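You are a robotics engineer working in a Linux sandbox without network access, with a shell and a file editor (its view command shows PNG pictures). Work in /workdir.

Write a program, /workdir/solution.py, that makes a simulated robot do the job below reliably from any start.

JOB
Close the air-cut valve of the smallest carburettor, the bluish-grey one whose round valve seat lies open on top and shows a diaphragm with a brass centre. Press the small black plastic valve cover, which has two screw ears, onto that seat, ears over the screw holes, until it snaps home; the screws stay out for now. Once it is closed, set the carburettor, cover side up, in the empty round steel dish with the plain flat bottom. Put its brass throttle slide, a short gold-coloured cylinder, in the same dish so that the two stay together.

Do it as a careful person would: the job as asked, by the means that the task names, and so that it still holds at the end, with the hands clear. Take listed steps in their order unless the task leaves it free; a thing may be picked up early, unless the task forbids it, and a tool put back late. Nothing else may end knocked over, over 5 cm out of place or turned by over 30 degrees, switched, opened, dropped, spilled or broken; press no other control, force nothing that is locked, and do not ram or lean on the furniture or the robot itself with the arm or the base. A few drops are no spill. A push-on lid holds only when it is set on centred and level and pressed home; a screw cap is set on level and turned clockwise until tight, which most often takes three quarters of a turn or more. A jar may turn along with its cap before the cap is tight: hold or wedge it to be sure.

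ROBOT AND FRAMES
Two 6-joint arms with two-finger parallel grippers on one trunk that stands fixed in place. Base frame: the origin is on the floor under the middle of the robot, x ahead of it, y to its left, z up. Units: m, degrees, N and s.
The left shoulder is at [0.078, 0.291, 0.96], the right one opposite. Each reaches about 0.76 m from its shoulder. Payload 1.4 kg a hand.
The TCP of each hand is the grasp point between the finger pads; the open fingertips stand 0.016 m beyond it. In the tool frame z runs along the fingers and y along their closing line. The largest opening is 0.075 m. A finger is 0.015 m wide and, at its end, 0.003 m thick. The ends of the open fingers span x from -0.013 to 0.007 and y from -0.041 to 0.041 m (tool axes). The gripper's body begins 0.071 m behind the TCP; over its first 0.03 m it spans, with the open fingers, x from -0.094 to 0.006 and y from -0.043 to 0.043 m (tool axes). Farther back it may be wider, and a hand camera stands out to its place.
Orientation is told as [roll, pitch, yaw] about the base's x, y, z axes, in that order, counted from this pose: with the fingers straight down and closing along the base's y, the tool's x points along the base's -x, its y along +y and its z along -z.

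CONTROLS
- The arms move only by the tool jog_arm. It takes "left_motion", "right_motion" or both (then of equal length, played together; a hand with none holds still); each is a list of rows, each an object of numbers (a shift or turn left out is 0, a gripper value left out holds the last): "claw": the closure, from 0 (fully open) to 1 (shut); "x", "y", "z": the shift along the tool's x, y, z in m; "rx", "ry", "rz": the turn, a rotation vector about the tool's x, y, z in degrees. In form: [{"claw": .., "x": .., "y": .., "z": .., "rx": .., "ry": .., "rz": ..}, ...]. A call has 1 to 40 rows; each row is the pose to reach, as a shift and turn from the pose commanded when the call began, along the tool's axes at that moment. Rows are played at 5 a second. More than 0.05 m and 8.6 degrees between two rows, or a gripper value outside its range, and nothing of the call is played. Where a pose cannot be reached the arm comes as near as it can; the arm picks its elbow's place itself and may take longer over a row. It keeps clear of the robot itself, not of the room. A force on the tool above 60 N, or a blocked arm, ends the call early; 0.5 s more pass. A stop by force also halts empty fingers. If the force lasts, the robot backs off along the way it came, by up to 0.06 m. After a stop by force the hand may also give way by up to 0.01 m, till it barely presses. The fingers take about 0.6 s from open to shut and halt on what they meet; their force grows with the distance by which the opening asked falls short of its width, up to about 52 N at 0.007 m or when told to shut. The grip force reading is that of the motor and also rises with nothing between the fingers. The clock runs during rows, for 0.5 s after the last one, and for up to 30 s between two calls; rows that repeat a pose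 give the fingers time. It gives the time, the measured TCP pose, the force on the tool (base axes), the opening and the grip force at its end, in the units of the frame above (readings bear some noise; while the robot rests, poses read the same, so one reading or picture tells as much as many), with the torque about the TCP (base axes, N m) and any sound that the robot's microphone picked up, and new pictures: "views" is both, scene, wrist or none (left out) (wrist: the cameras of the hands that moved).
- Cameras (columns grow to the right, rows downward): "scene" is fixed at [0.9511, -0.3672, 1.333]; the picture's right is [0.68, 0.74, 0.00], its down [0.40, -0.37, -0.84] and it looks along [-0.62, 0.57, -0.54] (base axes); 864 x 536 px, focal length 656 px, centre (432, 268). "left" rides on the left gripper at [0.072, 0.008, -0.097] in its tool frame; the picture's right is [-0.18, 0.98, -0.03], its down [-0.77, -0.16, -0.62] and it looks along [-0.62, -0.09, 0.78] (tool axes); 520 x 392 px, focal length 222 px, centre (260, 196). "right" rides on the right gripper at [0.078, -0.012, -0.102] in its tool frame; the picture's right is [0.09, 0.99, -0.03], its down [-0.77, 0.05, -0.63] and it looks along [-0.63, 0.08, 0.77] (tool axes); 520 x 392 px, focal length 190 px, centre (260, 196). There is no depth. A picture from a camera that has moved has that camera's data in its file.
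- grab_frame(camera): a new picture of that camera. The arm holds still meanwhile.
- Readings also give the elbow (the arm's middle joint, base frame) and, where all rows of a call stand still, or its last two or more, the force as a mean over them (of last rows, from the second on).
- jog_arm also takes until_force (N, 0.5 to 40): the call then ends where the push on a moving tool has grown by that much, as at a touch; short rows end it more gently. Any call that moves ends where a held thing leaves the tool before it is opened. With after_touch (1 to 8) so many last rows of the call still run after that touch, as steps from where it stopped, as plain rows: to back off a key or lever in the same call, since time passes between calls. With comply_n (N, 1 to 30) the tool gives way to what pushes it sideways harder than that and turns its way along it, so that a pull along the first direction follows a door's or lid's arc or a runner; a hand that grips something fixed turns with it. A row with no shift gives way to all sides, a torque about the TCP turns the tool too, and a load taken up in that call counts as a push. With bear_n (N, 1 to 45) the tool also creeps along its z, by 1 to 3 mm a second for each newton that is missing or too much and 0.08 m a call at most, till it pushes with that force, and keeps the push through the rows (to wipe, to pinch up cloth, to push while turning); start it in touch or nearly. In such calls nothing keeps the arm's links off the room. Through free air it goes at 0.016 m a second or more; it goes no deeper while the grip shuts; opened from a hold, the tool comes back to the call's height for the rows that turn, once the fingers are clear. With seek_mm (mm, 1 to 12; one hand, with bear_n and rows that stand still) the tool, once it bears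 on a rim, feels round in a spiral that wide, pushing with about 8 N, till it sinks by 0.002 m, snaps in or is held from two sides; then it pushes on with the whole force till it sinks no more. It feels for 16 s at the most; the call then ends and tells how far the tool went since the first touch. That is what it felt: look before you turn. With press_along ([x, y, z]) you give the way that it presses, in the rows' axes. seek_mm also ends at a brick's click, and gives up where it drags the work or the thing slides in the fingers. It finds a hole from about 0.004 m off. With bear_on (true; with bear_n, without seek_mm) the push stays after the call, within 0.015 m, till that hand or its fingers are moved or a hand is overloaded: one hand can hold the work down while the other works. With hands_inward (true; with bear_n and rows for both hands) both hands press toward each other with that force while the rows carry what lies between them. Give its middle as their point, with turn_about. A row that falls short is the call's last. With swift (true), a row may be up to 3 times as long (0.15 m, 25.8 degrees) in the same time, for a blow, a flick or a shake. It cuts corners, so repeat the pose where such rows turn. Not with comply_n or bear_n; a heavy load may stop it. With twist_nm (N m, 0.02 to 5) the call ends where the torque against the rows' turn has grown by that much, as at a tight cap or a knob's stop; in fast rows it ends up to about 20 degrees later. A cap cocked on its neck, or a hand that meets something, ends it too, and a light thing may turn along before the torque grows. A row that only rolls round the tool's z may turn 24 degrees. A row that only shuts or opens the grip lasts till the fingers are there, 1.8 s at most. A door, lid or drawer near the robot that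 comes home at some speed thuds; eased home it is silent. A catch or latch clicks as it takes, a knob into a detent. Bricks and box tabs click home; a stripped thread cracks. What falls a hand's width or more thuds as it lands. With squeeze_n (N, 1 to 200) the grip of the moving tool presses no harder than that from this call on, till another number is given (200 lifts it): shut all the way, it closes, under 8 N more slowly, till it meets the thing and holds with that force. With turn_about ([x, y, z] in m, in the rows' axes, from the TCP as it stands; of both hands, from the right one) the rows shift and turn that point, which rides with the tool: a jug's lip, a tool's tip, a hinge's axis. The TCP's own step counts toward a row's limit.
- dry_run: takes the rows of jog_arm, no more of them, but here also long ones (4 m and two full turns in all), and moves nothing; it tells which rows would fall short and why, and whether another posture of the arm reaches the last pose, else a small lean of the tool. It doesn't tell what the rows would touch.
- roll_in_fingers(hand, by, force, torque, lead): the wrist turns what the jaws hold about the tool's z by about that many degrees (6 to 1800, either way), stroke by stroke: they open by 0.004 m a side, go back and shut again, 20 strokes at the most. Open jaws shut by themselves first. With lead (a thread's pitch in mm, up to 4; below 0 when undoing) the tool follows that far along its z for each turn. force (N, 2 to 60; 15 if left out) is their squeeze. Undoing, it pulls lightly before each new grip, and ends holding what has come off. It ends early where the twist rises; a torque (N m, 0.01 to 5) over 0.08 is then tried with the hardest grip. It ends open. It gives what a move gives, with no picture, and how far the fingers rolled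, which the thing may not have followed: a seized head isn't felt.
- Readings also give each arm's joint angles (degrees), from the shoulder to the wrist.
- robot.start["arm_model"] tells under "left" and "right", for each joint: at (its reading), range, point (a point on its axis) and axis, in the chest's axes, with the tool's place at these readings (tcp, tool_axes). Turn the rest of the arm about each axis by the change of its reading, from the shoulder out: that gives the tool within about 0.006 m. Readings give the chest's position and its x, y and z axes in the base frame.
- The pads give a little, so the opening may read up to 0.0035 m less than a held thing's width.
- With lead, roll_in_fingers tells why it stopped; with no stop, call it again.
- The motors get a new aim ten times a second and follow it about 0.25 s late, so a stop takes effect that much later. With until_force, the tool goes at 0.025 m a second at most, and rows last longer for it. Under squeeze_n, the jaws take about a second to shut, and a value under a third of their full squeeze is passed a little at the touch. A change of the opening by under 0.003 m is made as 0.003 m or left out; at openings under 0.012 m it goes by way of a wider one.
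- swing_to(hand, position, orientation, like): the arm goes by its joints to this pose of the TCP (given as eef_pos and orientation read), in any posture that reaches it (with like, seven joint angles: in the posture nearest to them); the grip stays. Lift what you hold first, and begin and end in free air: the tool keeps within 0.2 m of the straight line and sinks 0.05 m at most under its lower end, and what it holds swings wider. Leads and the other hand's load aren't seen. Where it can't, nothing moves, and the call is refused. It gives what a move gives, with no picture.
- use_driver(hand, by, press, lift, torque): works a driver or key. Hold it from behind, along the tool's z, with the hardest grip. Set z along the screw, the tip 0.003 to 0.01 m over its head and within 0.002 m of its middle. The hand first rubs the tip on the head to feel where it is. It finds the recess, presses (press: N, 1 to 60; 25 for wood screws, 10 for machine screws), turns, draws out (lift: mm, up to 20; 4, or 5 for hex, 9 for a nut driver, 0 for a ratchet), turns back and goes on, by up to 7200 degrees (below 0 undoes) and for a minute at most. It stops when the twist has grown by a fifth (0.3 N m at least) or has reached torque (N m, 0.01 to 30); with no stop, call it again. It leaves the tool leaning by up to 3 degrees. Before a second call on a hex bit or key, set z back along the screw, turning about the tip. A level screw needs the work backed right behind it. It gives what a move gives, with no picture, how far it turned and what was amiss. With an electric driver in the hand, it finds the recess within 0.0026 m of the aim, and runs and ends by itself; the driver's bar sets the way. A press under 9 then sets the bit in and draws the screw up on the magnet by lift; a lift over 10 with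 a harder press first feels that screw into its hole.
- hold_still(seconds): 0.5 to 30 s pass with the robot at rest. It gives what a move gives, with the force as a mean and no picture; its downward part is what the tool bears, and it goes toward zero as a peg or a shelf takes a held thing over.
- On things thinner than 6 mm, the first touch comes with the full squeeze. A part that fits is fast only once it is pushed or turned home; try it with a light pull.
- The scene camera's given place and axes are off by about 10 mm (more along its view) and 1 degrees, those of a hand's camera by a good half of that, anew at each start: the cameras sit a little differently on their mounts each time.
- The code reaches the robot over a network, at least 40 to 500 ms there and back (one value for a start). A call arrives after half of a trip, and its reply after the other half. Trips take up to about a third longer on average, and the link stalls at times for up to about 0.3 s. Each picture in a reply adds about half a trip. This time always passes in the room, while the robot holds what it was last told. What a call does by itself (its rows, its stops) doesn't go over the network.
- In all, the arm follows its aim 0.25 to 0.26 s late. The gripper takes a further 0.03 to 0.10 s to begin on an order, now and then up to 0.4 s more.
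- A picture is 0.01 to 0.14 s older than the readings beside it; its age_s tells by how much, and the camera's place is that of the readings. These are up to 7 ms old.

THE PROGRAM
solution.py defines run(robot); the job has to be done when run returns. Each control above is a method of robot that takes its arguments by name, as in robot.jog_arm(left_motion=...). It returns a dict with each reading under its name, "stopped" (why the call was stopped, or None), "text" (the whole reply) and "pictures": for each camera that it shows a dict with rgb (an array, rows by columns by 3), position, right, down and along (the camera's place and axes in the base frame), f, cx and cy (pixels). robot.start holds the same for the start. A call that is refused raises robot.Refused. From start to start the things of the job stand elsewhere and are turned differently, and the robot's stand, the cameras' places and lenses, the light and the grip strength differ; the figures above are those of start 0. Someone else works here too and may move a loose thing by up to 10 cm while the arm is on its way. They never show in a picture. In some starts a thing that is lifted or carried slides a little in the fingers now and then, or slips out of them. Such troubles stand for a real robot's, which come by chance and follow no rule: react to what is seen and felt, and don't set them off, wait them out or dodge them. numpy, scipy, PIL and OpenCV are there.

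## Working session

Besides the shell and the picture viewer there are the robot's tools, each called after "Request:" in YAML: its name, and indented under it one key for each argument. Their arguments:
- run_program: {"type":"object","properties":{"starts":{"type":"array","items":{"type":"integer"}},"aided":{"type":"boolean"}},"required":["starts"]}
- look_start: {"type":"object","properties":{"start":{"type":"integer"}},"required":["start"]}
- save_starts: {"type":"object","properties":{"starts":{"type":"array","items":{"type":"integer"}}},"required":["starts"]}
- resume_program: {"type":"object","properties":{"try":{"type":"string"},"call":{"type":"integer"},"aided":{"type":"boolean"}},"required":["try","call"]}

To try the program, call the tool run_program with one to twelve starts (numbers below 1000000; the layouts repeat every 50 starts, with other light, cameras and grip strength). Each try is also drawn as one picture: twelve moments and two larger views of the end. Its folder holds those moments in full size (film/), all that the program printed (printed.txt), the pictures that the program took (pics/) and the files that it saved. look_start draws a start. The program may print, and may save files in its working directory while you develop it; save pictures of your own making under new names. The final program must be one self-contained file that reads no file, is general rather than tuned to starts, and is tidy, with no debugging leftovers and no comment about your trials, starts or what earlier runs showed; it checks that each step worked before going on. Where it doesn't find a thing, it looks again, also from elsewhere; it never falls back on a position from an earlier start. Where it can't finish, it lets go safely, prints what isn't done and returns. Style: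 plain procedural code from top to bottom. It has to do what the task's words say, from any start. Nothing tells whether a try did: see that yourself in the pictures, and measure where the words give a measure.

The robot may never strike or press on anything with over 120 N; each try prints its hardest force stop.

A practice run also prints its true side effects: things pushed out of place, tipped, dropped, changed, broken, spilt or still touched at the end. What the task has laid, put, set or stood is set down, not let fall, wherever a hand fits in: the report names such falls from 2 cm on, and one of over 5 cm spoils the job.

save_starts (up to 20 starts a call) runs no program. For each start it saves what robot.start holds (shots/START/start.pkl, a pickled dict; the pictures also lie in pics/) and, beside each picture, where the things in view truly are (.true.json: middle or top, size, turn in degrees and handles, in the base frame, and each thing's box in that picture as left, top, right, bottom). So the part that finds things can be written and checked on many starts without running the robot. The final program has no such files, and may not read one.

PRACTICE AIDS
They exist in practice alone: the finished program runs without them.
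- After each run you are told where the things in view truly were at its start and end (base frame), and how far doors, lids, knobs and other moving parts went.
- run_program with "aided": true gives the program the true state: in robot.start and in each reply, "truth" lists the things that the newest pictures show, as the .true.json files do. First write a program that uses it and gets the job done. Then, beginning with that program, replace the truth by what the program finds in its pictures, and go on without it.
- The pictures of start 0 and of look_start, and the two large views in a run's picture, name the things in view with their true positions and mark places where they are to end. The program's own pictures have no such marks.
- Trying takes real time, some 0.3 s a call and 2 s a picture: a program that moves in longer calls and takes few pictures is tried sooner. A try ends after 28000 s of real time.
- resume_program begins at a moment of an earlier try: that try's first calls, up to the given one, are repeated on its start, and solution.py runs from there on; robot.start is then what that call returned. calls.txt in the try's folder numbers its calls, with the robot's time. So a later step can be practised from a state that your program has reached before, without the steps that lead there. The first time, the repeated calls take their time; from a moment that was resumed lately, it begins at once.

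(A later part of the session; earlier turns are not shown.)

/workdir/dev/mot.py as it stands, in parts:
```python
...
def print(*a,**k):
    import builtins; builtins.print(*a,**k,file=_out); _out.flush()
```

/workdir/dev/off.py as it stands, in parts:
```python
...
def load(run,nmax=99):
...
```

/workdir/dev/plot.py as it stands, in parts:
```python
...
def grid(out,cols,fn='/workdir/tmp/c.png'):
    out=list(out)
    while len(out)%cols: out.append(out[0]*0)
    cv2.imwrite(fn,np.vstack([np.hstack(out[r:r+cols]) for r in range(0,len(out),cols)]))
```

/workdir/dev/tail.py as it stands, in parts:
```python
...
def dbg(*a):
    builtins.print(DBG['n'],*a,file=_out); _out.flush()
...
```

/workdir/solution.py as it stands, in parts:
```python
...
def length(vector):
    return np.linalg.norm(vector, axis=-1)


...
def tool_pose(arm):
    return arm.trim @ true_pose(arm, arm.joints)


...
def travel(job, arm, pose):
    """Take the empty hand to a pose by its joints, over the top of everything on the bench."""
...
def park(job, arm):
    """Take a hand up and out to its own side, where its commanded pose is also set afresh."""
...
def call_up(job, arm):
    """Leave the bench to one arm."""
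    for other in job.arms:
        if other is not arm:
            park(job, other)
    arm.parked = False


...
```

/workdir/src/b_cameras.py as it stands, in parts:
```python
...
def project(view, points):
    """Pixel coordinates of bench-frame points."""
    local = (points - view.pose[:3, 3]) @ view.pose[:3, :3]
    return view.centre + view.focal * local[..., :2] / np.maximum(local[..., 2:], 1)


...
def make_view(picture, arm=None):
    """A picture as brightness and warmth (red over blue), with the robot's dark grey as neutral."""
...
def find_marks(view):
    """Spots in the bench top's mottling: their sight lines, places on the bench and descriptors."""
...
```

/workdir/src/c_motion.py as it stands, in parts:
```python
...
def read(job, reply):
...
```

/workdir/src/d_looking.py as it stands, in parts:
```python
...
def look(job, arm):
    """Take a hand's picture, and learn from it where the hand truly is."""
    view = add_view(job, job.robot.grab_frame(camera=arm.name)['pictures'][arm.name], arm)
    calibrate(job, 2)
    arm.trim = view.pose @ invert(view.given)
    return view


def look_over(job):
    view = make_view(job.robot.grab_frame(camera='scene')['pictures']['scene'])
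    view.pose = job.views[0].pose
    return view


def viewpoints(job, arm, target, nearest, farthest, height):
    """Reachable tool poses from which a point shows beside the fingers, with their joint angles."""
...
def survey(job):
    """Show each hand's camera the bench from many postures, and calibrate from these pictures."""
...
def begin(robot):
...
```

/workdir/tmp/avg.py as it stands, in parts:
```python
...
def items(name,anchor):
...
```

```bash
cd /workdir && cat src/c_motion.py src/d_looking.py dev/tail.py dev/x1.py dev/off.py dev/plot.py
```

```text
# ---------------------------------------------------------------- moving the arms

DEAD_BAND = np.array([0.34, 0.7, 0.2, 0.25, 0.36, 0.33])
BASE_PLAY = 0.14
STIFFNESS = np.radians([75, 75, 75, 12, 12, 12])
TRAVEL_HEIGHT = 80
OPEN = 75
TIP = (0, 0, 16)


class Trouble(Exception):
    """A step didn't go as planned; the work has to be looked at afresh."""


def read_pose(reply, name):
    pose = shift(*np.multiply(reply[name + '_eef_pos'], 1000))
    pose[:3, :3] = Rotation.from_euler('xyz', reply[name + '_orientation'], degrees=True).as_matrix()
    return pose @ turn(Y, 180)


def read(job, reply):
    for arm in job.arms:
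        joints = inverse(arm.side, read_pose(reply, arm.name))
        joints[0] = np.clip(arm.joints[0], joints[0] - BASE_PLAY, joints[0] + BASE_PLAY)
        arm.joints, arm.width = joints, reply[arm.name + '_gripper_width'] * 1000
    for line in reply['text'].splitlines():
        if line.startswith('heard') and ('snap' in line or 'pop' in line):
            job.snapped = line.rfind('snap') > line.rfind('pop')


def tool_pose(arm):
    return arm.trim @ true_pose(arm, arm.joints)


def joints_for(arm, pose):
    """The readings at which the tool truly has this pose."""
    true = inverse(arm.side, invert(arm.trim @ arm.base) @ pose)
    return true - joint_errors(arm, true - joint_errors(arm, true))


def command(job, arm, postures):
    """Play a series of commanded postures as rows of jog_arm."""
    for first in range(0, len(postures), 40):
        batch = postures[first:first + 40]
        steps = to_vector(invert(forward(arm.side, arm.command)) @ forward(arm.side, batch))
        steps[:, :3] /= 1000
        rows = [dict(zip(('x', 'y', 'z', 'rx', 'ry', 'rz'), step)) for step in steps.tolist()]
        reply = job.robot.jog_arm(**{arm.name + '_motion': rows})
        read(job, reply)
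        arm.command = batch[-1]
        if reply['stopped'] or 'out of reach' in reply['text']:
            arm.command = arm.aim = arm.joints
            raise Trouble(reply['stopped'] or 'a pose was out of reach')


def follow(job, arm, path, pace, press=0.0):
    """Go along a path of readings at pace mm a row, at its end pressing down with some newtons.

    The joints are springs with friction, so each is led by its dead band and held against its load.
    """
    path = np.vstack([arm.aim, path])
    poses = forward(arm.side, path)
    steps = to_vector(invert(poses[:-1]) @ poses[1:])
    way = np.r_[0, np.cumsum(np.maximum(length(steps[:, :3]), 4.5 * length(steps[:, 3:])) + 1e-6)]
    count = int(way[-1] / pace) + 3
    speed = np.minimum(np.minimum(np.arange(1, count + 1), np.arange(count, 0, -1)), 3)
    shares = np.cumsum(np.r_[speed, 0]) / speed.sum()
    postures = np.stack([np.interp(shares * way[-1], way, joint) for joint in path.T], 1)
    for posture, step in zip(postures, np.diff(postures, axis=0, prepend=path[:1])):
        arm.lead = np.clip(arm.lead + step / 0.1, -1, 1)
        posture += arm.lead * DEAD_BAND
    force = press * shares[:, None] - arm.load
    arm.aim = path[-1]
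    command(job, arm, postures + force * levers(arm.side, postures, TIP) / STIFFNESS)


def move(job, arm, pose, pace=8, press=0.0):
    """Go to a pose in a straight line."""
    start = arm.trim @ true_pose(arm, arm.aim)
    line = start @ from_vector(np.linspace(0, to_vector(invert(start) @ pose), 16)[1:])
    follow(job, arm, joints_for(arm, line), pace, press)


def offset(pose, wanted):
    """How the fingertips stand off from a wanted pose, a degree of turn counting as half a mm."""
    turned = to_vector(invert(wanted) @ pose)[..., 3:]
    return np.concatenate([(pose - wanted)[..., :3, :] @ [*TIP, 1], turned / 2], -1)


def settle(job, arm, pose, tolerance=0.7):
    """Creep onto a pose in free air, sparing the shoulder, which sticks the most."""
    ease = np.array([1, 0.25, 0.6, 1, 0.5, 1])
    for attempt in range(14):
        error = offset(tool_pose(arm), pose)
        if length(error) < tolerance * 1.07 ** attempt:
            break
        nudged = arm.trim @ true_pose(arm, arm.joints + np.diag(ease) / 100)
        slopes = (offset(nudged, pose) - error) * 100
        step = -ease * np.linalg.solve(slopes @ slopes.T + 0.1 * np.eye(6), slopes @ error)
        if arm.load:
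            arm.load = np.clip(arm.load - 0.1 * error[Z], 0.5, 6)
        arm.aim, arm.lead = arm.joints, np.zeros(6)
        follow(job, arm, arm.joints + step, 4)


def set_fingers(job, arm, width, **options):
    rows = [{'claw': float(np.clip(1 - width / OPEN, 0, 1))}]
    read(job, job.robot.jog_arm(**{arm.name + '_motion': rows}, **options))


def hand_points(width):
    """Points on the outside of the fingers, the gripper's body and the camera, in the tool frame."""
    points = [box((-95, -45, 7), (-46, 0, 46), (-70, -95)), box((-75, -13), (-30, 30), [-170]),
              box((68, 100), (-22, 22), (-100, -132))]
    for sign in (1, -1):
        tip, middle, root = finger(sign, width).reshape(3, 4, 3)
        points += [*np.linspace(tip, middle, 4)[:-1], *np.linspace(middle, root, 9)]
    return np.vstack(points)


def travel(job, arm, pose):
    """Take the empty hand to a pose by its joints, over the top of everything on the bench."""
    goal = joints_for(arm, pose)
    path = np.linspace(arm.joints, goal, 30)
    for _ in range(30):
        low = apply(true_pose(arm, path), hand_points(arm.width))[..., Z].min(1) < TRAVEL_HEIGHT
        path[low, 1] -= 1
    follow(job, arm, np.vstack([path, goal]), 28)


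def park(job, arm):
    """Take a hand up and out to its own side, where its commanded pose is also set afresh."""
    if arm.parked:
        return
    rest = np.array([40.0 * arm.side, 0, 72, 84, 0, 0])
    travel(job, arm, true_pose(arm, rest))
    pose = forward(arm.side, rest) @ turn(Y, 180)
    read(job, job.robot.swing_to(
        hand=arm.name, position=(pose[:3, 3] / 1000).tolist(), like=[-40, 0, 0, 86, 84, 90, 0],
        orientation=Rotation.from_matrix(pose[:3, :3]).as_euler('xyz', degrees=True).tolist()))
    arm.command, arm.aim, arm.parked = rest, rest, True


def call_up(job, arm):
    """Leave the bench to one arm."""
    for other in job.arms:
        if other is not arm:
            park(job, other)
    arm.parked = False


# ---------------------------------------------------------------- looking

def hand_pose(x, y, z, heading, lean):
    """Tool pose with the middle of the fingertips at a point; leaning points the fingers ahead."""
    return shift(x, y, z) @ turn(Z, heading) @ turn(Y, 180 - np.asarray(lean)) @ shift(0, 0, -16)


def look(job, arm):
    """Take a hand's picture, and learn from it where the hand truly is."""
    view = add_view(job, job.robot.grab_frame(camera=arm.name)['pictures'][arm.name], arm)
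    calibrate(job, 2)
    arm.trim = view.pose @ invert(view.given)
    return view


def look_over(job):
    view = make_view(job.robot.grab_frame(camera='scene')['pictures']['scene'])
    view.pose = job.views[0].pose
    return view


def viewpoints(job, arm, target, nearest, farthest, height):
    """Reachable tool poses from which a point shows beside the fingers, with their joint angles."""
    def spread(low, high):
        return job.random.uniform(low, high, 12000)

    sight = turn(Y, spread(-24, -2)) @ turn(X, spread(-22, 22)) @ shift(0, 0, spread(nearest, farthest))
    seen_at = arm.mount[:3, 3] + sight[:, :3, 3]
    poses = (shift(*target) @ turn(Z, spread(-180, 180)) @ turn(Y, 180 - spread(-30, 50))
             @ turn(X, spread(-40, 40)) @ shift(*-seen_at.T))
    joints = inverse(arm.side, invert(arm.base) @ poses)
    reachable = joint_margin(joints) > 8
    poses, joints = poses[reachable], joints[reachable]
    x, y, z = (apply(poses, hand_points(OPEN)) * [1, arm.side, 1]).min(1).T
    clear = (x > 170) & (y > -280) & (z > height)
    return poses[clear], joints[clear]


def survey(job):
    """Show each hand's camera the bench from many postures, and calibrate from these pictures."""
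    scene = add_view(job, job.robot.grab_frame(camera='scene')['pictures']['scene'])
    marks = scene.marks[length(scene.marks) < 800]
    middle = np.median(marks, 0) if len(marks) > 50 else (500, 0)
    for arm in job.arms:
        poses, joints = viewpoints(job, arm, (*middle, 0), 200, 480, TRAVEL_HEIGHT + 20)
        if len(poses) < 20:
            continue
        call_up(job, arm)
        novelty = np.full(len(poses), 1e3)
        distance = length((poses @ arm.mount)[:, :3, 3] - (*middle, 0))
        for width in (OPEN, OPEN, OPEN, 26, 26, 26, 26, OPEN, OPEN, OPEN):
            choice = np.argmax(novelty / distance)
            novelty = np.minimum(novelty, length((joints - joints[choice]) * [2, 1, 1, 1, 1, 0.6]))
            if abs(arm.width - width) > 3:
                set_fingers(job, arm, width)
            travel(job, arm, poses[choice])
            find_fingertips(add_view(job, job.robot.grab_frame(camera=arm.name)['pictures'][arm.name], arm))
        park(job, arm)
    calibrate(job, 12)
    scene.given, scene.slip, scene.doubt = scene.pose, np.zeros(6), scene.doubt / 1000


def begin(robot):
    job = Record(robot=robot, arms=[], views=[], links=[], errors=np.zeros(len(ERROR_DOUBT)),
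                 snapped=False, random=np.random.default_rng(0))
    for name, side in (('left', 1), ('right', -1)):
        pose = read_pose(robot.start, name)
        joints = inverse(side, pose)
        job.arms.append(Record(
            name=name, side=side, joints=joints, aim=joints, command=joints, lead=np.zeros(6), load=0, parked=False,
            given_mount=invert(pose) @ camera_pose(robot.start['pictures'][name]), trim=np.eye(4),
            base=shift(0, 0, -ROUGH_BENCH), zero=0, scale=0, sag=0))
    read(job, robot.start)
    return job



# ======== development only
import pickle, time, traceback, builtins
np.set_printoptions(linewidth=200,precision=2,suppress=True)
_out=open('out.txt','w'); DBG={'log':[],'truth':{},'n':0,'t':0}
def dbg(*a):
    builtins.print(DBG['n'],*a,file=_out); _out.flush()
class Spy:
    def __init__(s,r):
        s.r=r; s.start=r.start; s.Refused=r.Refused; s.note('start',{},r.start)
    def note(s,n,k,o):
        DBG['log'].append((n,k,{a:b for a,b in o.items() if a!='pictures'})); DBG['t']=o.get('t',DBG['t'])
        for t in o.get('truth') or []: DBG['truth'][t['name']]=t
        if 't' in o: DBG['last']=o
        ex=[l for l in o['text'].split('\n') if l and not l.startswith(('left_','right_','chest','t:','truth','right joints','left joints'))]
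        if n not in('start','grab_frame') and (ex or o.get('stopped')): dbg('   >>',n,o.get('stopped'),str(ex)[:300])
    def __getattr__(s,n):
        def f(**k):
            o=getattr(s.r,n)(**k); DBG['n']+=1; s.note(n,k,o); return o
        return f
_make_view=make_view; ALLV=[]
def make_view(picture,arm=None):
    v=_make_view(picture,arm); v.rgb=picture['rgb']; v.truth=dict(DBG['truth']); v.n=DBG['n']; ALLV.append(v); return v
_begin=begin
def begin(robot):
    DBG['job']=_begin(robot); return DBG['job']
_run=run
def run(robot):
    t0=time.process_time()
    try: _run(Spy(robot))
    except Exception: dbg(traceback.format_exc()); builtins.print('CRASH',traceback.format_exc()[-300:])
    finally:
        dbg('cpu',time.process_time()-t0,'sim',DBG['t'])
        job=DBG['job']; job.robot=None
        for v in ALLV:
            for k in ('grey','warmth','free','looks'): vars(v).pop(k,None)
        job.links=np.array(job.links,'f4')
        keep=Record(**{k:v for k,v in vars(job).items() if k in('arms','views','links','errors','misfit')})
        pickle.dump((keep,ALLV,DBG['log']),open('job.pkl','wb'))
def run(robot):
    job=begin(robot)
    for arm in job.arms: park(job,arm)
    survey(job); look_over(job)
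    dbg(job.errors.reshape(10,6)); dbg(np.bincount(np.array(job.links)[:,:2].astype(int).ravel()),[len(v.tips) for v in job.views])
    for name,n in (('black valve cover',2),('small carburettor',3),('steel parts dish',1),('brass throttle slide',2)):
        if name not in DBG['truth']: dbg('no',name); continue
        c=np.multiply(DBG['truth'][name]['centre'],1000); c[2]=20
        arm=job.arms[0 if c[1]>0 else 1]; call_up(job,arm); seen=[]
        for i in range(n):
            poses,joints=viewpoints(job,arm,c,130,400,60)
            d=(poses@arm.mount)[:,:3,3]-c; u=d/length(d)[:,None]; cost=length(d)/u[:,2]**0.7
            for s in seen: cost=cost*(1+np.exp(-length(u-s)**2/0.15))
            k=cost.argmin(); seen.append(u[k])
            travel(job,arm,poses[k]); m=miss(arm,poses[k]); n0=DBG['n']; settle(job,arm,poses[k]); m2=miss(arm,poses[k]); n0=DBG['n']-n0
            before=tool_pose(arm); v=look(job,arm)
            dbg(name,d[k],'miss %.1f %.1f'%(m,m2),n0,'droop',arm.droop,'jump',(tool_pose(arm)-before)[:3,3],'links',sum(l[0]==len(job.views)-1 for l in job.links))
    # touch-down on both arms
    for arm in job.arms:
        c=np.multiply(DBG['truth']['brass throttle slide' if arm.side>0 else 'black valve cover']['centre'],1000)
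        for lean in (0,15,30,45):
            for dy in (0,40,-40,80,-80):
                yaw=DBG['truth']['brass throttle slide']['yaw'] if arm.side>0 else 20
                p=hand_pose(c[0],c[1],8+7*np.sin(np.radians(lean)),(yaw+90)%180-90,lean)
                if joint_margin(joints_for(arm,np.array([p,p@shift(0,0,-60)]))).min()>4: break
            else: continue
            break
        else: continue
        if c[0]<260: continue
        call_up(job,arm); set_fingers(job,arm,65); travel(job,arm,p@shift(0,0,-60)); look(job,arm); move(job,arm,p); m=miss(arm,p); before=tool_pose(arm); look(job,arm)
        dbg('down',arm.name,lean,m,'jump',(tool_pose(arm)-before)[:3,3],'links',sum(l[0]==len(job.views)-1 for l in job.links)); settle(job,arm,p); h=[]
        for z in range(2,18,2):
            move(job,arm,raised(p,-z),2,free=False); h.append(apply(tool_pose(arm),hand_points(arm.width))[:,2].min())
        look(job,arm); dbg('TOUCH',arm.name,lean,np.array(h),apply(tool_pose(arm),hand_points(arm.width))[:,2].min())
        move(job,arm,p@shift(0,0,-60))
    for arm in job.arms: park(job,arm)
import sys,pickle,glob,time; sys.path.insert(0,'/workdir/dev')
for f in sorted(glob.glob('/workdir/src/[a-y]*.py')): exec(compile(open(f).read(),f,'exec'))
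from plot import grid,panel
np.set_printoptions(linewidth=220,precision=2,suppress=True)
def rpose(o,h):
    T=shift(*np.multiply(o[h+'_eef_pos'],1000)); T[:3,:3]=Rotation.from_euler('xyz',o[h+'_orientation'],degrees=True).as_matrix(); return T@turn(Y,180)
def load(run,nmax=99):
    log=pickle.load(open(f'/workdir/runs/{run}/log.pkl','rb')); s=log[0][2]
    job=Record(views=[],links=[],errors=np.zeros(len(ERROR_DOUBT)),random=np.random.default_rng(0))
    job.arms=[Record(name=h,side=sd,given_mount=invert(rpose(s,h))@camera_pose(s['pictures'][h])) for h,sd in (('left',1),('right',-1))]
    for a in job.arms: a.mount=a.given_mount
    truth={}
    for i,(n,k,o) in enumerate(log):
        for t in o.get('truth') or []: truth[t['name']]=t
        for a in job.arms:
            if a.name+'_eef_pos' in o: a.joints=inverse(a.side,rpose(o,a.name)); a.width=o[a.name+'_gripper_width']*1000
        for c,p in o['pictures'].items():
            if (i==0 and c!='scene') or len(job.views)>=nmax or (c=='scene' and job.views): continue
            v=add_view(job,p,{a.name:a for a in job.arms}.get(c)); v.truth=dict(truth); v.rgb=p['rgb']
            if v.arm and v.width>20: find_fingertips(v)
    return job
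import numpy as np,cv2
COL=[(0,0,220),(0,150,0),(220,0,0),(0,150,200),(200,0,200),(150,150,0),(0,0,0),(120,120,120)]
def panel(series,title='',W=300,H=220,line=True):
    im=np.full((H,W,3),255,'u1'); X=np.concatenate([s[0] for s in series]);Y=np.concatenate([s[1] for s in series])
    x0,x1,y0,y1=X.min(),X.max()+1e-9,Y.min(),Y.max()+1e-9
    f=lambda x,y:(int(10+(x-x0)/(x1-x0)*(W-20)),int(H-10-(y-y0)/(y1-y0)*(H-40)))
    if y0<0<y1: cv2.line(im,f(x0,0),f(x1,0),(200,200,200))
    if x0<0<x1: cv2.line(im,f(0,y0),f(0,y1),(200,200,200))
    for k,(x,y) in enumerate(series):
        P=[f(a,b) for a,b in zip(x,y)]
        for p in P: cv2.circle(im,p,2,COL[k%8],-1)
        if line: cv2.polylines(im,[np.array(P)],False,COL[k%8])
    cv2.putText(im,f'{title} x[{x0:.3g},{x1:.3g}] y[{y0:.3g},{y1:.3g}]',(2,14),0,0.38,(0,0,0),1)
    cv2.rectangle(im,(0,0),(W-1,H-1),(0,0,0)); return im
def grid(out,cols,fn='/workdir/tmp/c.png'):
    out=list(out)
    while len(out)%cols: out.append(out[0]*0)
    cv2.imwrite(fn,np.vstack([np.hstack(out[r:r+cols]) for r in range(0,len(out),cols)]))
```

View /workdir/start0/pics/000_scene.png

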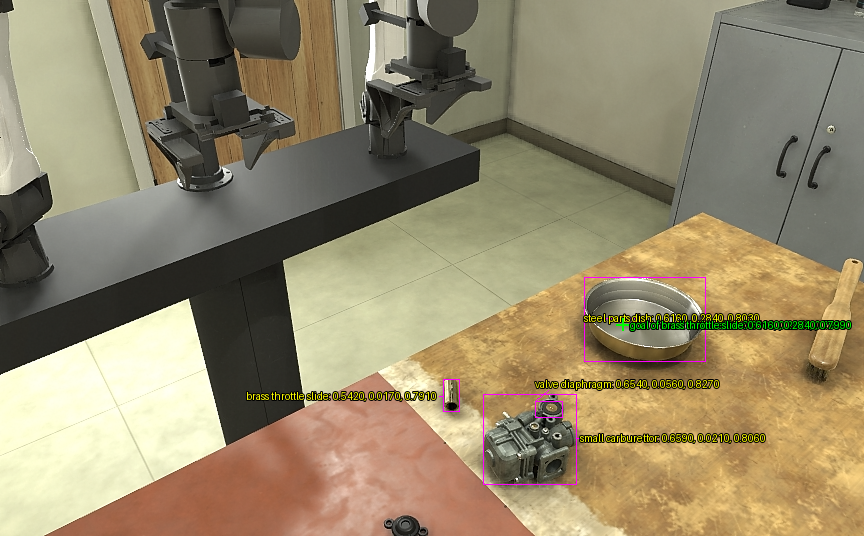

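```bash
cd /workdir && ls runs | tail -20; ls runs/015_start0 runs/015_start0/pics | head -60; cat runs/015_start0/out.txt | tail -22; cat shots/0/pics/*scene*.true.json | head -c 1500
```

```text
009_start11
010_start11
011_start11
012_start0
012_start1
012_start14
012_start2
012_start21
012_start26
012_start5
012_start7
013_start11
014_start11
015_start0
015_start12
015_start14
016_start0
017_start0
017_start21
017_start3
runs/015_start0:
calls.txt
film
film.png
job.pkl
out.txt
pics
printed.txt
solution.py

runs/015_start0/pics:
000_left.json
000_left.png
000_right.json
000_right.png
000_scene.json
000_scene.png
006_scene.json
006_scene.png
008_left.json
008_left.png
012_left.json
012_left.png
014_left.json
014_left.png
019_left.json
019_left.png
022_left.json
022_left.png
025_left.json
025_left.png
028_left.json
028_left.png
032_left.json
032_left.png
035_left.json
035_left.png
037_left.json
037_left.png
043_right.json
043_right.png
046_right.json
046_right.png
048_right.json
048_right.png
052_right.json
052_right.png
055_right.json
055_right.png
057_right.json
057_right.png
061_right.json
061_right.png
065_right.json
065_right.png
067_right.json
067_right.png
070_right.json
070_right.png
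074_scene.json
 [  2.28   3.07  10.15   0.09  -1.32   0.  ]
 [  0.    -0.01   0.    -0.13  -0.35   0.  ]
 [  0.73   0.35   0.36   0.3    0.25  -0.09]
 [ -1.17   0.47   0.51  -0.81  -2.86   1.5 ]
 [  6.46  -3.96  10.27   0.53  -0.07  -0.17]
 [  0.06  -3.7    7.7   -0.16  -1.38  -0.2 ]
 [  0.    -0.03   0.01  -0.17  -0.2   -0.  ]
 [  0.34   0.09   0.14   0.18   0.09  -0.07]]
55 [1173  415  288  298  474  615  373  791  448  430  707  196  847  714  460  102  533  560  299  390  377] [0, 1, 2, 1, 1, 1, 2, 2, 1, 0, 2, 2, 2, 2, 2, 2, 2, 2, 2, 1, 2]
67 black valve cover [-64.37 -62.78 100.15] miss 2.5 0.8 10 droop [ 0.05 -0.56 -0.54  0.    0.07  0.19] jump [-0.48  0.69  0.21] links 35
79 black valve cover [-21.23  16.22 156.09] miss 10.7 3.3 10 droop [-0.02 -0.21 -0.15  0.06 -0.22 -0.01] jump [ 0.23 -0.3  -0.15] links 0
87 small carburettor [-86.33 -33.12 141.21] miss 3.8 0.4 4 droop [-0.04 -0.51  0.1  -0.35  0.    0.04] jump [-0.53  1.74  0.7 ] links 267
99 small carburettor [-36.77  97.52 111.97] miss 11.5 3.8 10 droop [-0.01  0.03  0.3  -0.21 -0.02  0.08] jump [ 0.15 -1.18 -0.26] links 0
109 small carburettor [-142.57   31.67   98.52] miss 6.8 0.3 8 droop [-0.03 -0.74  0.31 -0.2   0.05  0.08] jump [-0.57 -0.04  0.01] links 340
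121 steel parts dish [-56.06  38.25 132.9 ] miss 8.5 8.5 10 droop [-0.12 -0.88  1.64 -1.2   0.03 -0.26] jump [ 0.69 -0.57  0.27] links 372
130 brass throttle slide [-47.87  76.01 110.08] miss 5.1 0.6 7 droop [ 0.08 -1.03  0.35 -0.51 -0.08 -0.23] jump [-0.06  0.51 -0.23] links 0
142 brass throttle slide [-77.13 -43.37 124.22] miss 12.6 2.0 10 droop [ 0.04 -0.39 -0.21  0.07 -0.27  0.05] jump [0.02 0.51 0.52] links 378
147 down left 30 3.6200748377023264 jump [ 0.14  0.06 -0.57] links 166
164 TOUCH left 30 [8.21 8.64 8.55 5.68 4.05 2.52 2.26 2.31] 2.774524076175986
172 down right 30 2.223910047552974 jump [ 0.02 -0.37 -0.5 ] links 0
191 TOUCH right 30 [4.09 3.21 2.51 2.11 2.01 1.53 2.12 2.02] 2.245497446502551
194 cpu 15.986547784999999 sim 408.5
{"time_s": 0.0, "things": [{"name": "small carburettor", "centre": [0.659, 0.021, 0.806], "size": [0.069, 0.099, 0.047], "yaw": 163.0, "tilt": 0, "foot_top_z": [0.782, 0.829], "box": [483, 394, 576, 484]}, {"name": "steel parts dish", "centre": [0.616, 0.284, 0.803], "size": [0.15, 0.146, 0.042], "yaw": 144.0, "tilt": 0, "foot_top_z": [0.782, 0.824], "box": [584, 277, 705, 361]}, {"name": "brass throttle slide", "centre": [0.542, 0.017, 0.791], "size": [0.037, 0.017, 0.017], "yaw": 140.0, "tilt": 0, "foot_top_z": [0.782, 0.799], "box": [443, 379, 459, 411]}, {"name": "valve diaphragm", "centre": [0.654, 0.056, 0.827], "corners": [[0.662, 0.053, 0.827], [0.66, 0.067, 0.827], [0.646, 0.064, 0.827], [0.649, 0.039, 0.827]], "top_z": 0.827, "box": [535, 401, 562, 417]}]}
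```

```bash
cd /workdir && cat >> dev/off.py <<'EOF'
def refill(v):
    pic=dict(rgb=v.rgb,f=v.focal,cx=v.centre[0]+.5,cy=v.centre[1]+.5,position=[0,0,0],right=[1,0,0],down=[0,1,0],along=[0,0,1])
    a=None
    if v.arm: a=Record(joints=v.joints,width=v.width,mount=v.arm.mount)
    w=make_view(pic,a); v.grey,v.warmth,v.free=w.grey,w.warmth,w.free; return v
def loadjob(run,marks=False):
    job,allv,log=pickle.load(open(f'/workdir/runs/{run}/job.pkl','rb')); job.random=np.random.default_rng(0)
    job.links=[tuple(l) for l in job.links.astype(float)]
    for v in allv:
        refill(v)
        if marks and hasattr(v,'marks'): find_marks(v)
    job.all=allv; job.log=log
    return job
def bgr(v): return np.ascontiguousarray(np.asarray(v.rgb,'u1')[...,::-1])
def label(im,t,c=(0,255,255)):
    im=np.ascontiguousarray(im); cv2.putText(im,t,(3,13),0,0.45,(0,0,0),3); cv2.putText(im,t,(3,13),0,0.45,c,1); return im
EOF
cat > tmp/l0.py <<'EOF'
exec(open('/workdir/dev/off.py').read())
job=loadjob('015_start0',True)
L=np.array(job.links); out=[]
for i,v in enumerate(job.views):
    if i>=21:
        im=bgr(v)
        for p in project(v,np.pad(v.marks,((0,0),(0,1)))): cv2.circle(im,(int(p[0]),int(p[1])),1,(0,255,0),-1)
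        out.append(label(cv2.resize(im,None,fx=.75,fy=.75,interpolation=cv2.INTER_AREA),f'{i} {v.arm.name} marks {len(v.marks)} links {(L[:,0]==i).sum()}'))
grid(out,4)
EOF
python tmp/l0.py
```

```text
(no output)
```

View /workdir/tmp/c.png

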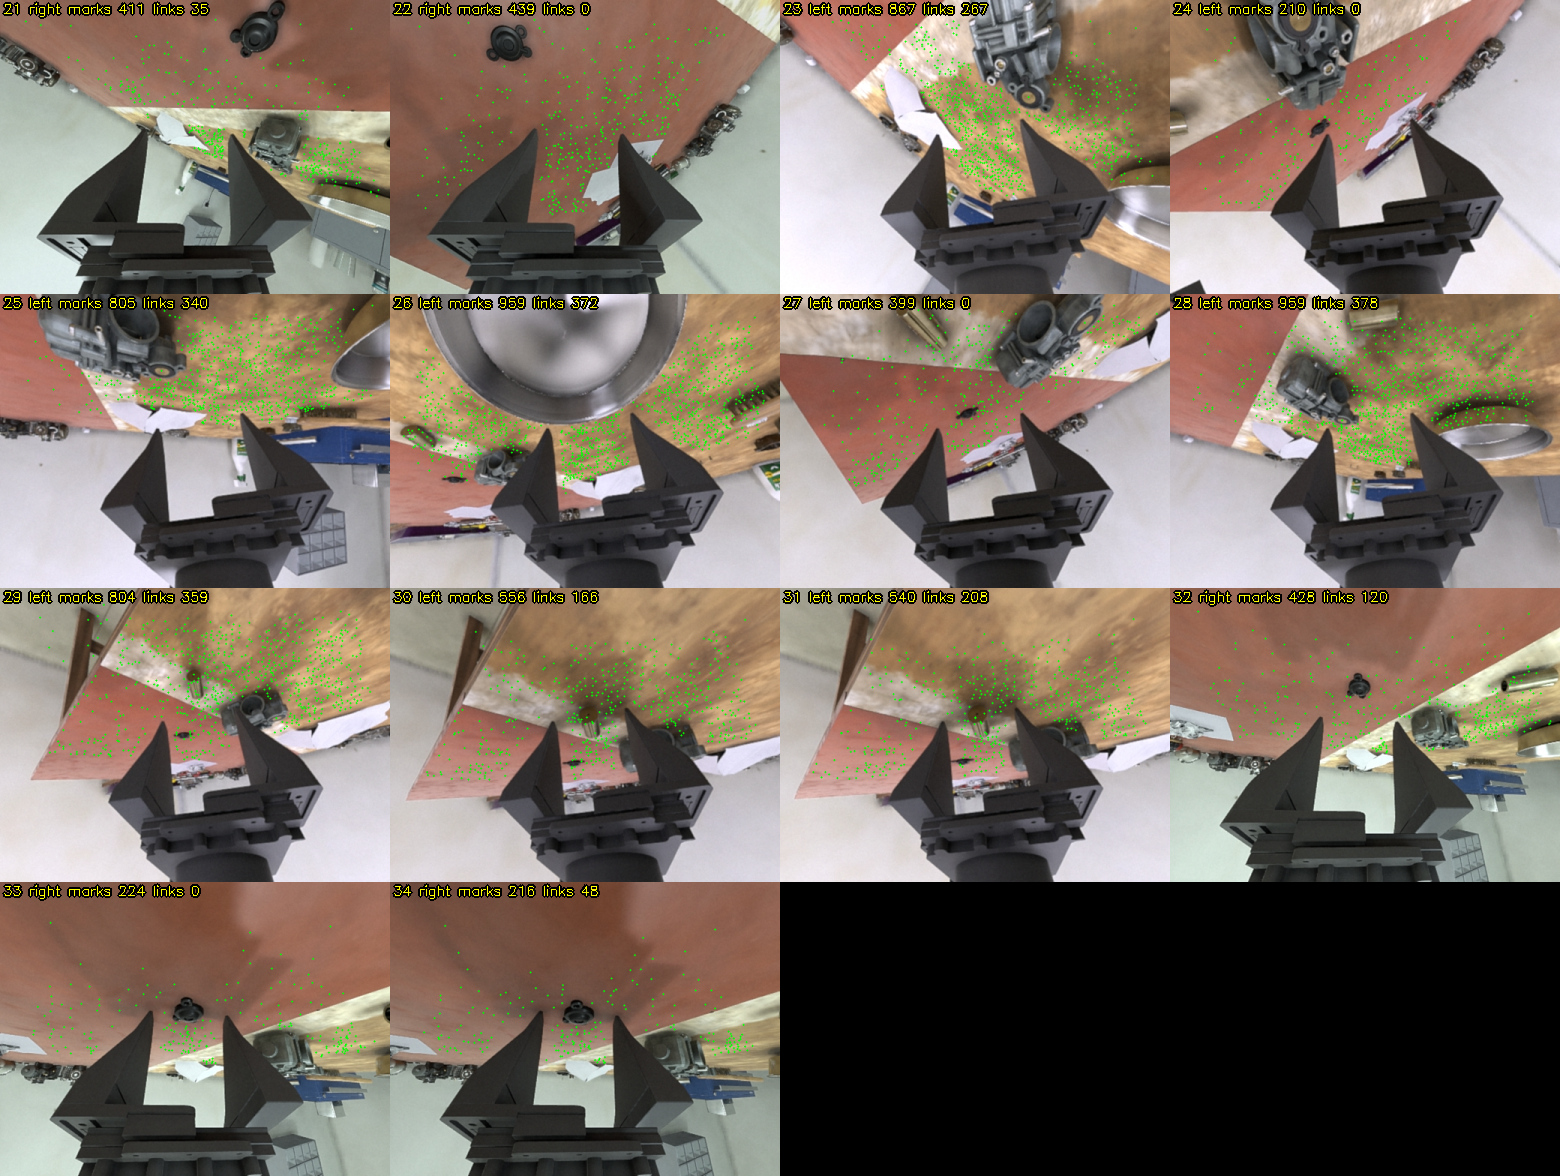

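```bash
cd /workdir && python - <<'EOF'
import json,glob,numpy as np,collections
d=collections.defaultdict(list)
for f in glob.glob('shots/*/pics/*scene*.true.json'):
    for t in json.load(open(f))['things']:
        if 'size' in t: d[t['name']].append(t['size'])
for k,v in d.items(): print(k,len(v),np.min(v,0),np.max(v,0))
EOF
sed -i 's/sight = turn(Y, spread(-24, -2))/sight = turn(Y, spread(-26, -12))/' src/d_looking.py
cat > dev/x1.py <<'EOF'
def run(robot):
    job=begin(robot)
    for arm in job.arms: park(job,arm)
    survey(job); look_over(job).tag='over'
    dbg(job.errors.reshape(10,6)); dbg(np.bincount(np.array(job.links)[:,:2].astype(int).ravel()),[len(v.tips) for v in job.views])
    for name,n in (('black valve cover',2),('small carburettor',3),('steel parts dish',1),('brass throttle slide',2)):
        if name not in DBG['truth']: dbg('no',name); continue
        seen=[]
        for i in range(n):
            c=np.multiply(DBG['truth'][name]['centre'],1000); c[2]=20
            arm=job.arms[0 if c[1]>0 else 1]; call_up(job,arm)
            poses,joints=viewpoints(job,arm,c,220 if 'dish' in name else 150,400,70)
            if not len(poses): dbg('no view',name); continue
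            d=(poses@arm.mount)[:,:3,3]-c; u=d/length(d)[:,None]; cost=length(d)/u[:,2]**0.7
            for s in seen: cost=cost*(1+np.exp(-length(u-s)**2/0.15))
            k=cost.argmin(); seen.append(u[k])
            travel(job,arm,poses[k])
            before=tool_pose(arm); v=look(job,arm); v.tag=name
            dbg(name,d[k],'jump',(tool_pose(arm)-before)[:3,3],'links',sum(l[0]==len(job.views)-1 for l in job.links))
    for arm in job.arms: park(job,arm)
    look_over(job).tag='over'
EOF
cat src/[a-d]*.py dev/x1.py dev/tail.py > solution.py; du -sh runs; df -h /workdir | tail -1
```

```text
small carburettor 40 [0.069 0.099 0.047] [0.069 0.099 0.047]
steel parts dish 40 [0.15  0.146 0.042] [0.15  0.146 0.042]
brass throttle slide 40 [0.037 0.017 0.017] [0.037 0.017 0.017]
black valve cover 30 [0.037 0.037 0.009] [0.037 0.037 0.009]
wire brush 17 [0.266 0.03  0.04 ] [0.266 0.03  0.04 ]
small float bowl 2 [0.061 0.047 0.024] [0.061 0.047 0.024]
clutch pulley 1 [0.098 0.098 0.043] [0.098 0.098 0.043]
carburettor top plate 1 [0.04  0.021 0.012] [0.04  0.021 0.012]
rusty nut 1 [0.014 0.014 0.008] [0.014 0.014 0.008]
loose screw 1 [0.017 0.006 0.006] [0.017 0.006 0.006]
throttle spring 1 [0.056 0.01  0.01 ] [0.056 0.01  0.01 ]
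clear screwdriver 1 [0.128 0.014 0.014] [0.128 0.014 0.014]
809M	runs
/dev/vda        252G  4.5G   77G   6% /
```

Request:
run_program:
  starts: [1,2,3,4,5,6,7,8,9,10,11,13]
  aided: true

```text
start 1: the program ran to its end; ended at 216 s after 76 calls; force stops 0; side effects: none; picture: runs/018_start1/film.png
truly, at the start (base frame, m): small carburettor middle [0.46, -0.048, 0.794], turned -80.0 degrees; steel parts dish middle [0.531, 0.16, 0.792], turned 27.0 degrees; brass throttle slide middle [0.281, 0.195, 0.779], turned -3.0 degrees; valve diaphragm middle [0.432, -0.069, 0.815]; black valve cover middle [0.476, -0.134, 0.775], turned -86.0 degrees
truly, at the end (base frame, m): small carburettor middle [0.46, -0.048, 0.794], turned -80.0 degrees; steel parts dish middle [0.531, 0.16, 0.792], turned 27.0 degrees; brass throttle slide middle [0.281, 0.195, 0.779], turned -3.0 degrees; wire brush middle [0.565, 0.482, 0.791], turned -97.0 degrees

start 2: the program ran to its end; ended at 213 s after 74 calls; force stops 0; side effects: none; picture: runs/018_start2/film.png
truly, at the start (base frame, m): small carburettor middle [0.416, -0.3, 0.803], turned -21.0 degrees; steel parts dish middle [0.489, -0.051, 0.801], turned 5.0 degrees; brass throttle slide middle [0.327, -0.136, 0.788], turned 8.0 degrees; valve diaphragm middle [0.419, -0.336, 0.824]; black valve cover middle [0.231, -0.418, 0.784], turned -141.0 degrees; paper offcut middle [0.522, -0.494, 0.798], its own corners [[0.526, -0.433, 0.791], [0.482, -0.524, 0.78], [0.51, -0.532, 0.796], [0.573, -0.483, 0.824]], 100% lying open; clutch pulley middle [0.599, -0.494, 0.801], turned -131.0 degrees
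truly, at the end (base frame, m): small carburettor middle [0.416, -0.3, 0.803], turned -21.0 degrees; steel parts dish middle [0.489, -0.051, 0.801], turned 5.0 degrees; brass throttle slide middle [0.327, -0.136, 0.788], turned 8.0 degrees; black valve cover middle [0.231, -0.418, 0.784], turned -141.0 degrees; valve diaphragm middle [0.419, -0.336, 0.824]; paper offcut middle [0.522, -0.494, 0.798], its own corners [[0.526, -0.433, 0.791], [0.482, -0.524, 0.78], [0.51, -0.532, 0.796], [0.573, -0.483, 0.824]], 100% lying open; clutch pulley middle [0.599, -0.494, 0.801], turned -131.0 degrees; flat paper towel middle [0.262, -0.814, 0.78], its own corners [[0.267, -0.691, 0.78], [0.126, -0.812, 0.78], [0.264, -0.918, 0.789], [0.391, -0.83, 0.78]], 100% lying open; long paper towel middle [0.192, -0.821, 0.781], its own corners [[0.17, -0.703, 0.78], [0.096, -0.769, 0.78], [0.242, -0.908, 0.782], [0.251, -0.789, 0.782]], 100% lying open

start 3: the program ran to its end; ended at 201 s after 75 calls; force stops 0; side effects: none; picture: runs/018_start3/film.png
truly, at the start (base frame, m): small carburettor middle [0.622, -0.039, 0.808], turned -62.0 degrees; steel parts dish middle [0.753, 0.18, 0.806], turned -120.0 degrees; brass throttle slide middle [0.548, 0.18, 0.793], turned -171.0 degrees; valve diaphragm middle [0.601, -0.068, 0.829]
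truly, at the end (base frame, m): small carburettor middle [0.622, -0.039, 0.808], turned -62.0 degrees; steel parts dish middle [0.678, 0.132, 0.806], turned -120.0 degrees; brass throttle slide middle [0.548, 0.18, 0.793], turned -171.0 degrees

start 4: the program ran to its end; ended at 210 s after 74 calls; force stops 0; side effects: none; picture: runs/018_start4/film.png
truly, at the start (base frame, m): small carburettor middle [0.411, -0.316, 0.801], turned -107.0 degrees; steel parts dish middle [0.462, -0.088, 0.799], turned 103.0 degrees; brass throttle slide middle [0.332, -0.218, 0.786], turned -13.0 degrees; valve diaphragm middle [0.376, -0.322, 0.822]; black valve cover middle [0.261, -0.383, 0.782], turned -118.0 degrees; paper offcut middle [0.562, -0.447, 0.796], its own corners [[0.561, -0.386, 0.788], [0.524, -0.481, 0.779], [0.553, -0.486, 0.794], [0.614, -0.432, 0.819]], 100% lying open
truly, at the end (base frame, m): small carburettor middle [0.411, -0.316, 0.801], turned -107.0 degrees; steel parts dish middle [0.462, -0.088, 0.799], turned 103.0 degrees; brass throttle slide middle [0.332, -0.218, 0.786], turned -13.0 degrees; black valve cover middle [0.261, -0.383, 0.782], turned -118.0 degrees; valve diaphragm middle [0.376, -0.322, 0.822]; paper offcut middle [0.562, -0.447, 0.796], its own corners [[0.561, -0.386, 0.788], [0.524, -0.481, 0.779], [0.553, -0.486, 0.794], [0.614, -0.432, 0.819]], 100% lying open; long paper towel middle [0.246, -0.79, 0.779], its own corners [[0.219, -0.672, 0.778], [0.148, -0.741, 0.778], [0.299, -0.874, 0.78], [0.303, -0.755, 0.78]], 100% lying open; flat paper towel middle [0.316, -0.779, 0.778], its own corners [[0.316, -0.656, 0.778], [0.179, -0.783, 0.778], [0.321, -0.883, 0.787], [0.445, -0.79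, 0.778]], 100% lying open; crumpled tissue middle [0.342, -0.802, 0.787]

start 5: the program ran to its end; ended at 225 s after 78 calls; force stops 0; side effects: none; picture: runs/018_start5/film.png
truly, at the start (base frame, m): small carburettor middle [0.549, -0.104, 0.809], turned -2.0 degrees; steel parts dish middle [0.58, 0.168, 0.806], turned 29.0 degrees; brass throttle slide middle [0.659, 0.005, 0.794], turned 61.0 degrees; valve diaphragm middle [0.564, -0.136, 0.83]
truly, at the end (base frame, m): small carburettor middle [0.549, -0.104, 0.809], turned -2.0 degrees; steel parts dish middle [0.58, 0.168, 0.806], turned 29.0 degrees; brass throttle slide middle [0.659, 0.005, 0.794], turned 61.0 degrees

start 6: the program ran to its end; ended at 226 s after 75 calls; force stops 0; side effects: none; picture: runs/018_start6/film.png
truly, at the start (base frame, m): small carburettor middle [0.436, 0.029, 0.794], turned 14.0 degrees; steel parts dish middle [0.419, 0.306, 0.791], turned -114.0 degrees; brass throttle slide middle [0.35, 0.171, 0.779], turned -39.0 degrees; valve diaphragm middle [0.459, 0.002, 0.815]; wire brush middle [0.558, 0.435, 0.79], turned -89.0 degrees; black valve cover middle [0.434, -0.123, 0.775], turned -102.0 degrees; long paper towel middle [0.641, -0.455, 0.772], its own corners [[0.55, -0.375, 0.771], [0.533, -0.473, 0.771], [0.733, -0.492, 0.773], [0.667, -0.393, 0.773]], 100% lying open
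truly, at the end (base frame, m): small carburettor middle [0.436, 0.029, 0.794], turned 14.0 degrees; steel parts dish middle [0.419, 0.306, 0.791], turned -114.0 degrees; brass throttle slide middle [0.35, 0.171, 0.779], turned -39.0 degrees; wire brush middle [0.558, 0.435, 0.79], turned -89.0 degrees

start 7: the program ran to its end; ended at 214 s after 75 calls; force stops 0; side effects: none; picture: runs/018_start7/film.png
truly, at the start (base frame, m): small carburettor middle [0.615, 0.028, 0.807], turned -170.0 degrees; steel parts dish middle [0.733, 0.239, 0.805], turned -118.0 degrees; brass throttle slide middle [0.496, 0.185, 0.792], turned -11.0 degrees; valve diaphragm middle [0.594, 0.057, 0.828]
truly, at the end (base frame, m): small carburettor middle [0.615, 0.028, 0.807], turned -170.0 degrees; steel parts dish middle [0.661, 0.215, 0.805], turned -120.0 degrees; brass throttle slide middle [0.496, 0.185, 0.792], turned -11.0 degrees

start 8: the program ran to its end; ended at 211 s after 75 calls; force stops 0; side effects: none; picture: runs/018_start8/film.png
truly, at the start (base frame, m): small carburettor middle [0.375, 0.031, 0.798], turned -169.0 degrees; steel parts dish middle [0.428, 0.276, 0.796], turned 77.0 degrees; brass throttle slide middle [0.258, 0.119, 0.783], turned 179.0 degrees; valve diaphragm middle [0.353, 0.059, 0.819]; black valve cover middle [0.438, -0.132, 0.779], turned -76.0 degrees; wire brush middle [0.529, 0.415, 0.795], turned -68.0 degrees; long paper towel middle [0.677, -0.459, 0.776], its own corners [[0.582, -0.384, 0.775], [0.57, -0.483, 0.775], [0.771, -0.491, 0.777], [0.7, -0.396, 0.777]], 100% lying open
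truly, at the end (base frame, m): small carburettor middle [0.375, 0.031, 0.798], turned -169.0 degrees; steel parts dish middle [0.428, 0.276, 0.796], turned 77.0 degrees; brass throttle slide middle [0.258, 0.119, 0.783], turned 179.0 degrees

start 9: the program ran to its end; ended at 213 s after 76 calls; force stops 0; side effects: none; picture: runs/018_start9/film.png
truly, at the start (base frame, m): small carburettor middle [0.624, -0.059, 0.809], turned -50.0 degrees; steel parts dish middle [0.743, 0.161, 0.806], turned 17.0 degrees; brass throttle slide middle [0.502, 0.028, 0.794], turned 76.0 degrees; valve diaphragm middle [0.61, -0.092, 0.83]
truly, at the end (base frame, m): small carburettor middle [0.624, -0.059, 0.809], turned -50.0 degrees; steel parts dish middle [0.743, 0.161, 0.806], turned 17.0 degrees; brass throttle slide middle [0.502, 0.028, 0.794], turned 76.0 degrees

start 10: the program ran to its end; ended at 208 s after 73 calls; force stops 0; side effects: none; picture: runs/018_start10/film.png
truly, at the start (base frame, m): small carburettor middle [0.465, -0.252, 0.803], turned -76.0 degrees; steel parts dish middle [0.525, -0.029, 0.801], turned -26.0 degrees; brass throttle slide middle [0.334, -0.094, 0.788], turned -154.0 degrees; valve diaphragm middle [0.438, -0.275, 0.824]; black valve cover middle [0.295, -0.355, 0.784], turned -117.0 degrees; paper offcut middle [0.599, -0.418, 0.798], its own corners [[0.599, -0.357, 0.79], [0.561, -0.451, 0.781], [0.59, -0.456, 0.796], [0.65, -0.403, 0.822]], 100% lying open
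truly, at the end (base frame, m): small carburettor middle [0.465, -0.252, 0.803], turned -76.0 degrees; steel parts dish middle [0.525, -0.029, 0.801], turned -26.0 degrees; brass throttle slide middle [0.334, -0.094, 0.788], turned -154.0 degrees; black valve cover middle [0.295, -0.355, 0.784], turned -117.0 degrees; valve diaphragm middle [0.438, -0.275, 0.824]; long paper towel middle [0.279, -0.762, 0.781], its own corners [[0.253, -0.644, 0.78], [0.181, -0.713, 0.78], [0.332, -0.846, 0.782], [0.336, -0.727, 0.782]], 100% lying open; flat paper towel middle [0.349, -0.752, 0.78], its own corners [[0.349, -0.629, 0.78], [0.212, -0.755, 0.78], [0.354, -0.855, 0.789], [0.478, -0.763, 0.78]], 100% lying open; crumpled tissue middle [0.375, -0.775, 0.788]; paper offcut middle [0.599, -0.418, 0.798], its own corners [[0.599, -0.357, 0.79], [0.561, -0.451, 0.781], [0.59, -0.456, 0.796], [0.65, -0.403, 0.822]], 100% lying open; creased paper towel middle [0.245, -0.816, 0.781], its own corners [[0.232, -0.735, 0.781], [0.182, -0.837, 0.781], [0.277, -0.906, 0.78], [0.319, -0.836, 0.781]], 100% lying open

start 11: the program ran to its end; ended at 213 s after 75 calls; force stops 0; side effects: none; picture: runs/018_start11/film.png
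truly, at the start (base frame, m): small carburettor middle [0.374, -0.031, 0.803], turned -171.0 degrees; steel parts dish middle [0.484, 0.142, 0.8], turned -99.0 degrees; brass throttle slide middle [0.3, 0.119, 0.788], turned 119.0 degrees; valve diaphragm middle [0.353, -0.002, 0.824]; black valve cover middle [0.424, -0.14, 0.783], turned -110.0 degrees; wire brush middle [0.586, 0.419, 0.799], turned -83.0 degrees
truly, at the end (base frame, m): small carburettor middle [0.374, -0.031, 0.803], turned -171.0 degrees; steel parts dish middle [0.484, 0.142, 0.8], turned -99.0 degrees; brass throttle slide middle [0.3, 0.119, 0.788], turned 119.0 degrees; wire brush middle [0.586, 0.419, 0.799], turned -83.0 degrees

start 13: the program ran to its end; ended at 207 s after 77 calls; force stops 0; side effects: none; picture: runs/018_start13/film.png
truly, at the start (base frame, m): small carburettor middle [0.46, 0.031, 0.796], turned 31.0 degrees; steel parts dish middle [0.414, 0.286, 0.793], turned -11.0 degrees; brass throttle slide middle [0.355, 0.131, 0.781], turned -162.0 degrees; wire brush middle [0.567, 0.387, 0.792], turned -89.0 degrees; valve diaphragm middle [0.49, 0.012, 0.817]; black valve cover middle [0.427, -0.157, 0.776], turned -74.0 degrees; small float bowl middle [0.682, 0.366, 0.784], turned 10.0 degrees; long paper towel middle [0.665, -0.476, 0.774], its own corners [[0.57, -0.4, 0.772], [0.558, -0.499, 0.772], [0.759, -0.508, 0.774], [0.688, -0.413, 0.775]], 100% lying open
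truly, at the end (base frame, m): small carburettor middle [0.46, 0.031, 0.796], turned 31.0 degrees; steel parts dish middle [0.414, 0.286, 0.793], turned -11.0 degrees; brass throttle slide middle [0.355, 0.131, 0.781], turned -162.0 degrees; wire brush middle [0.567, 0.387, 0.792], turned -89.0 degrees
```

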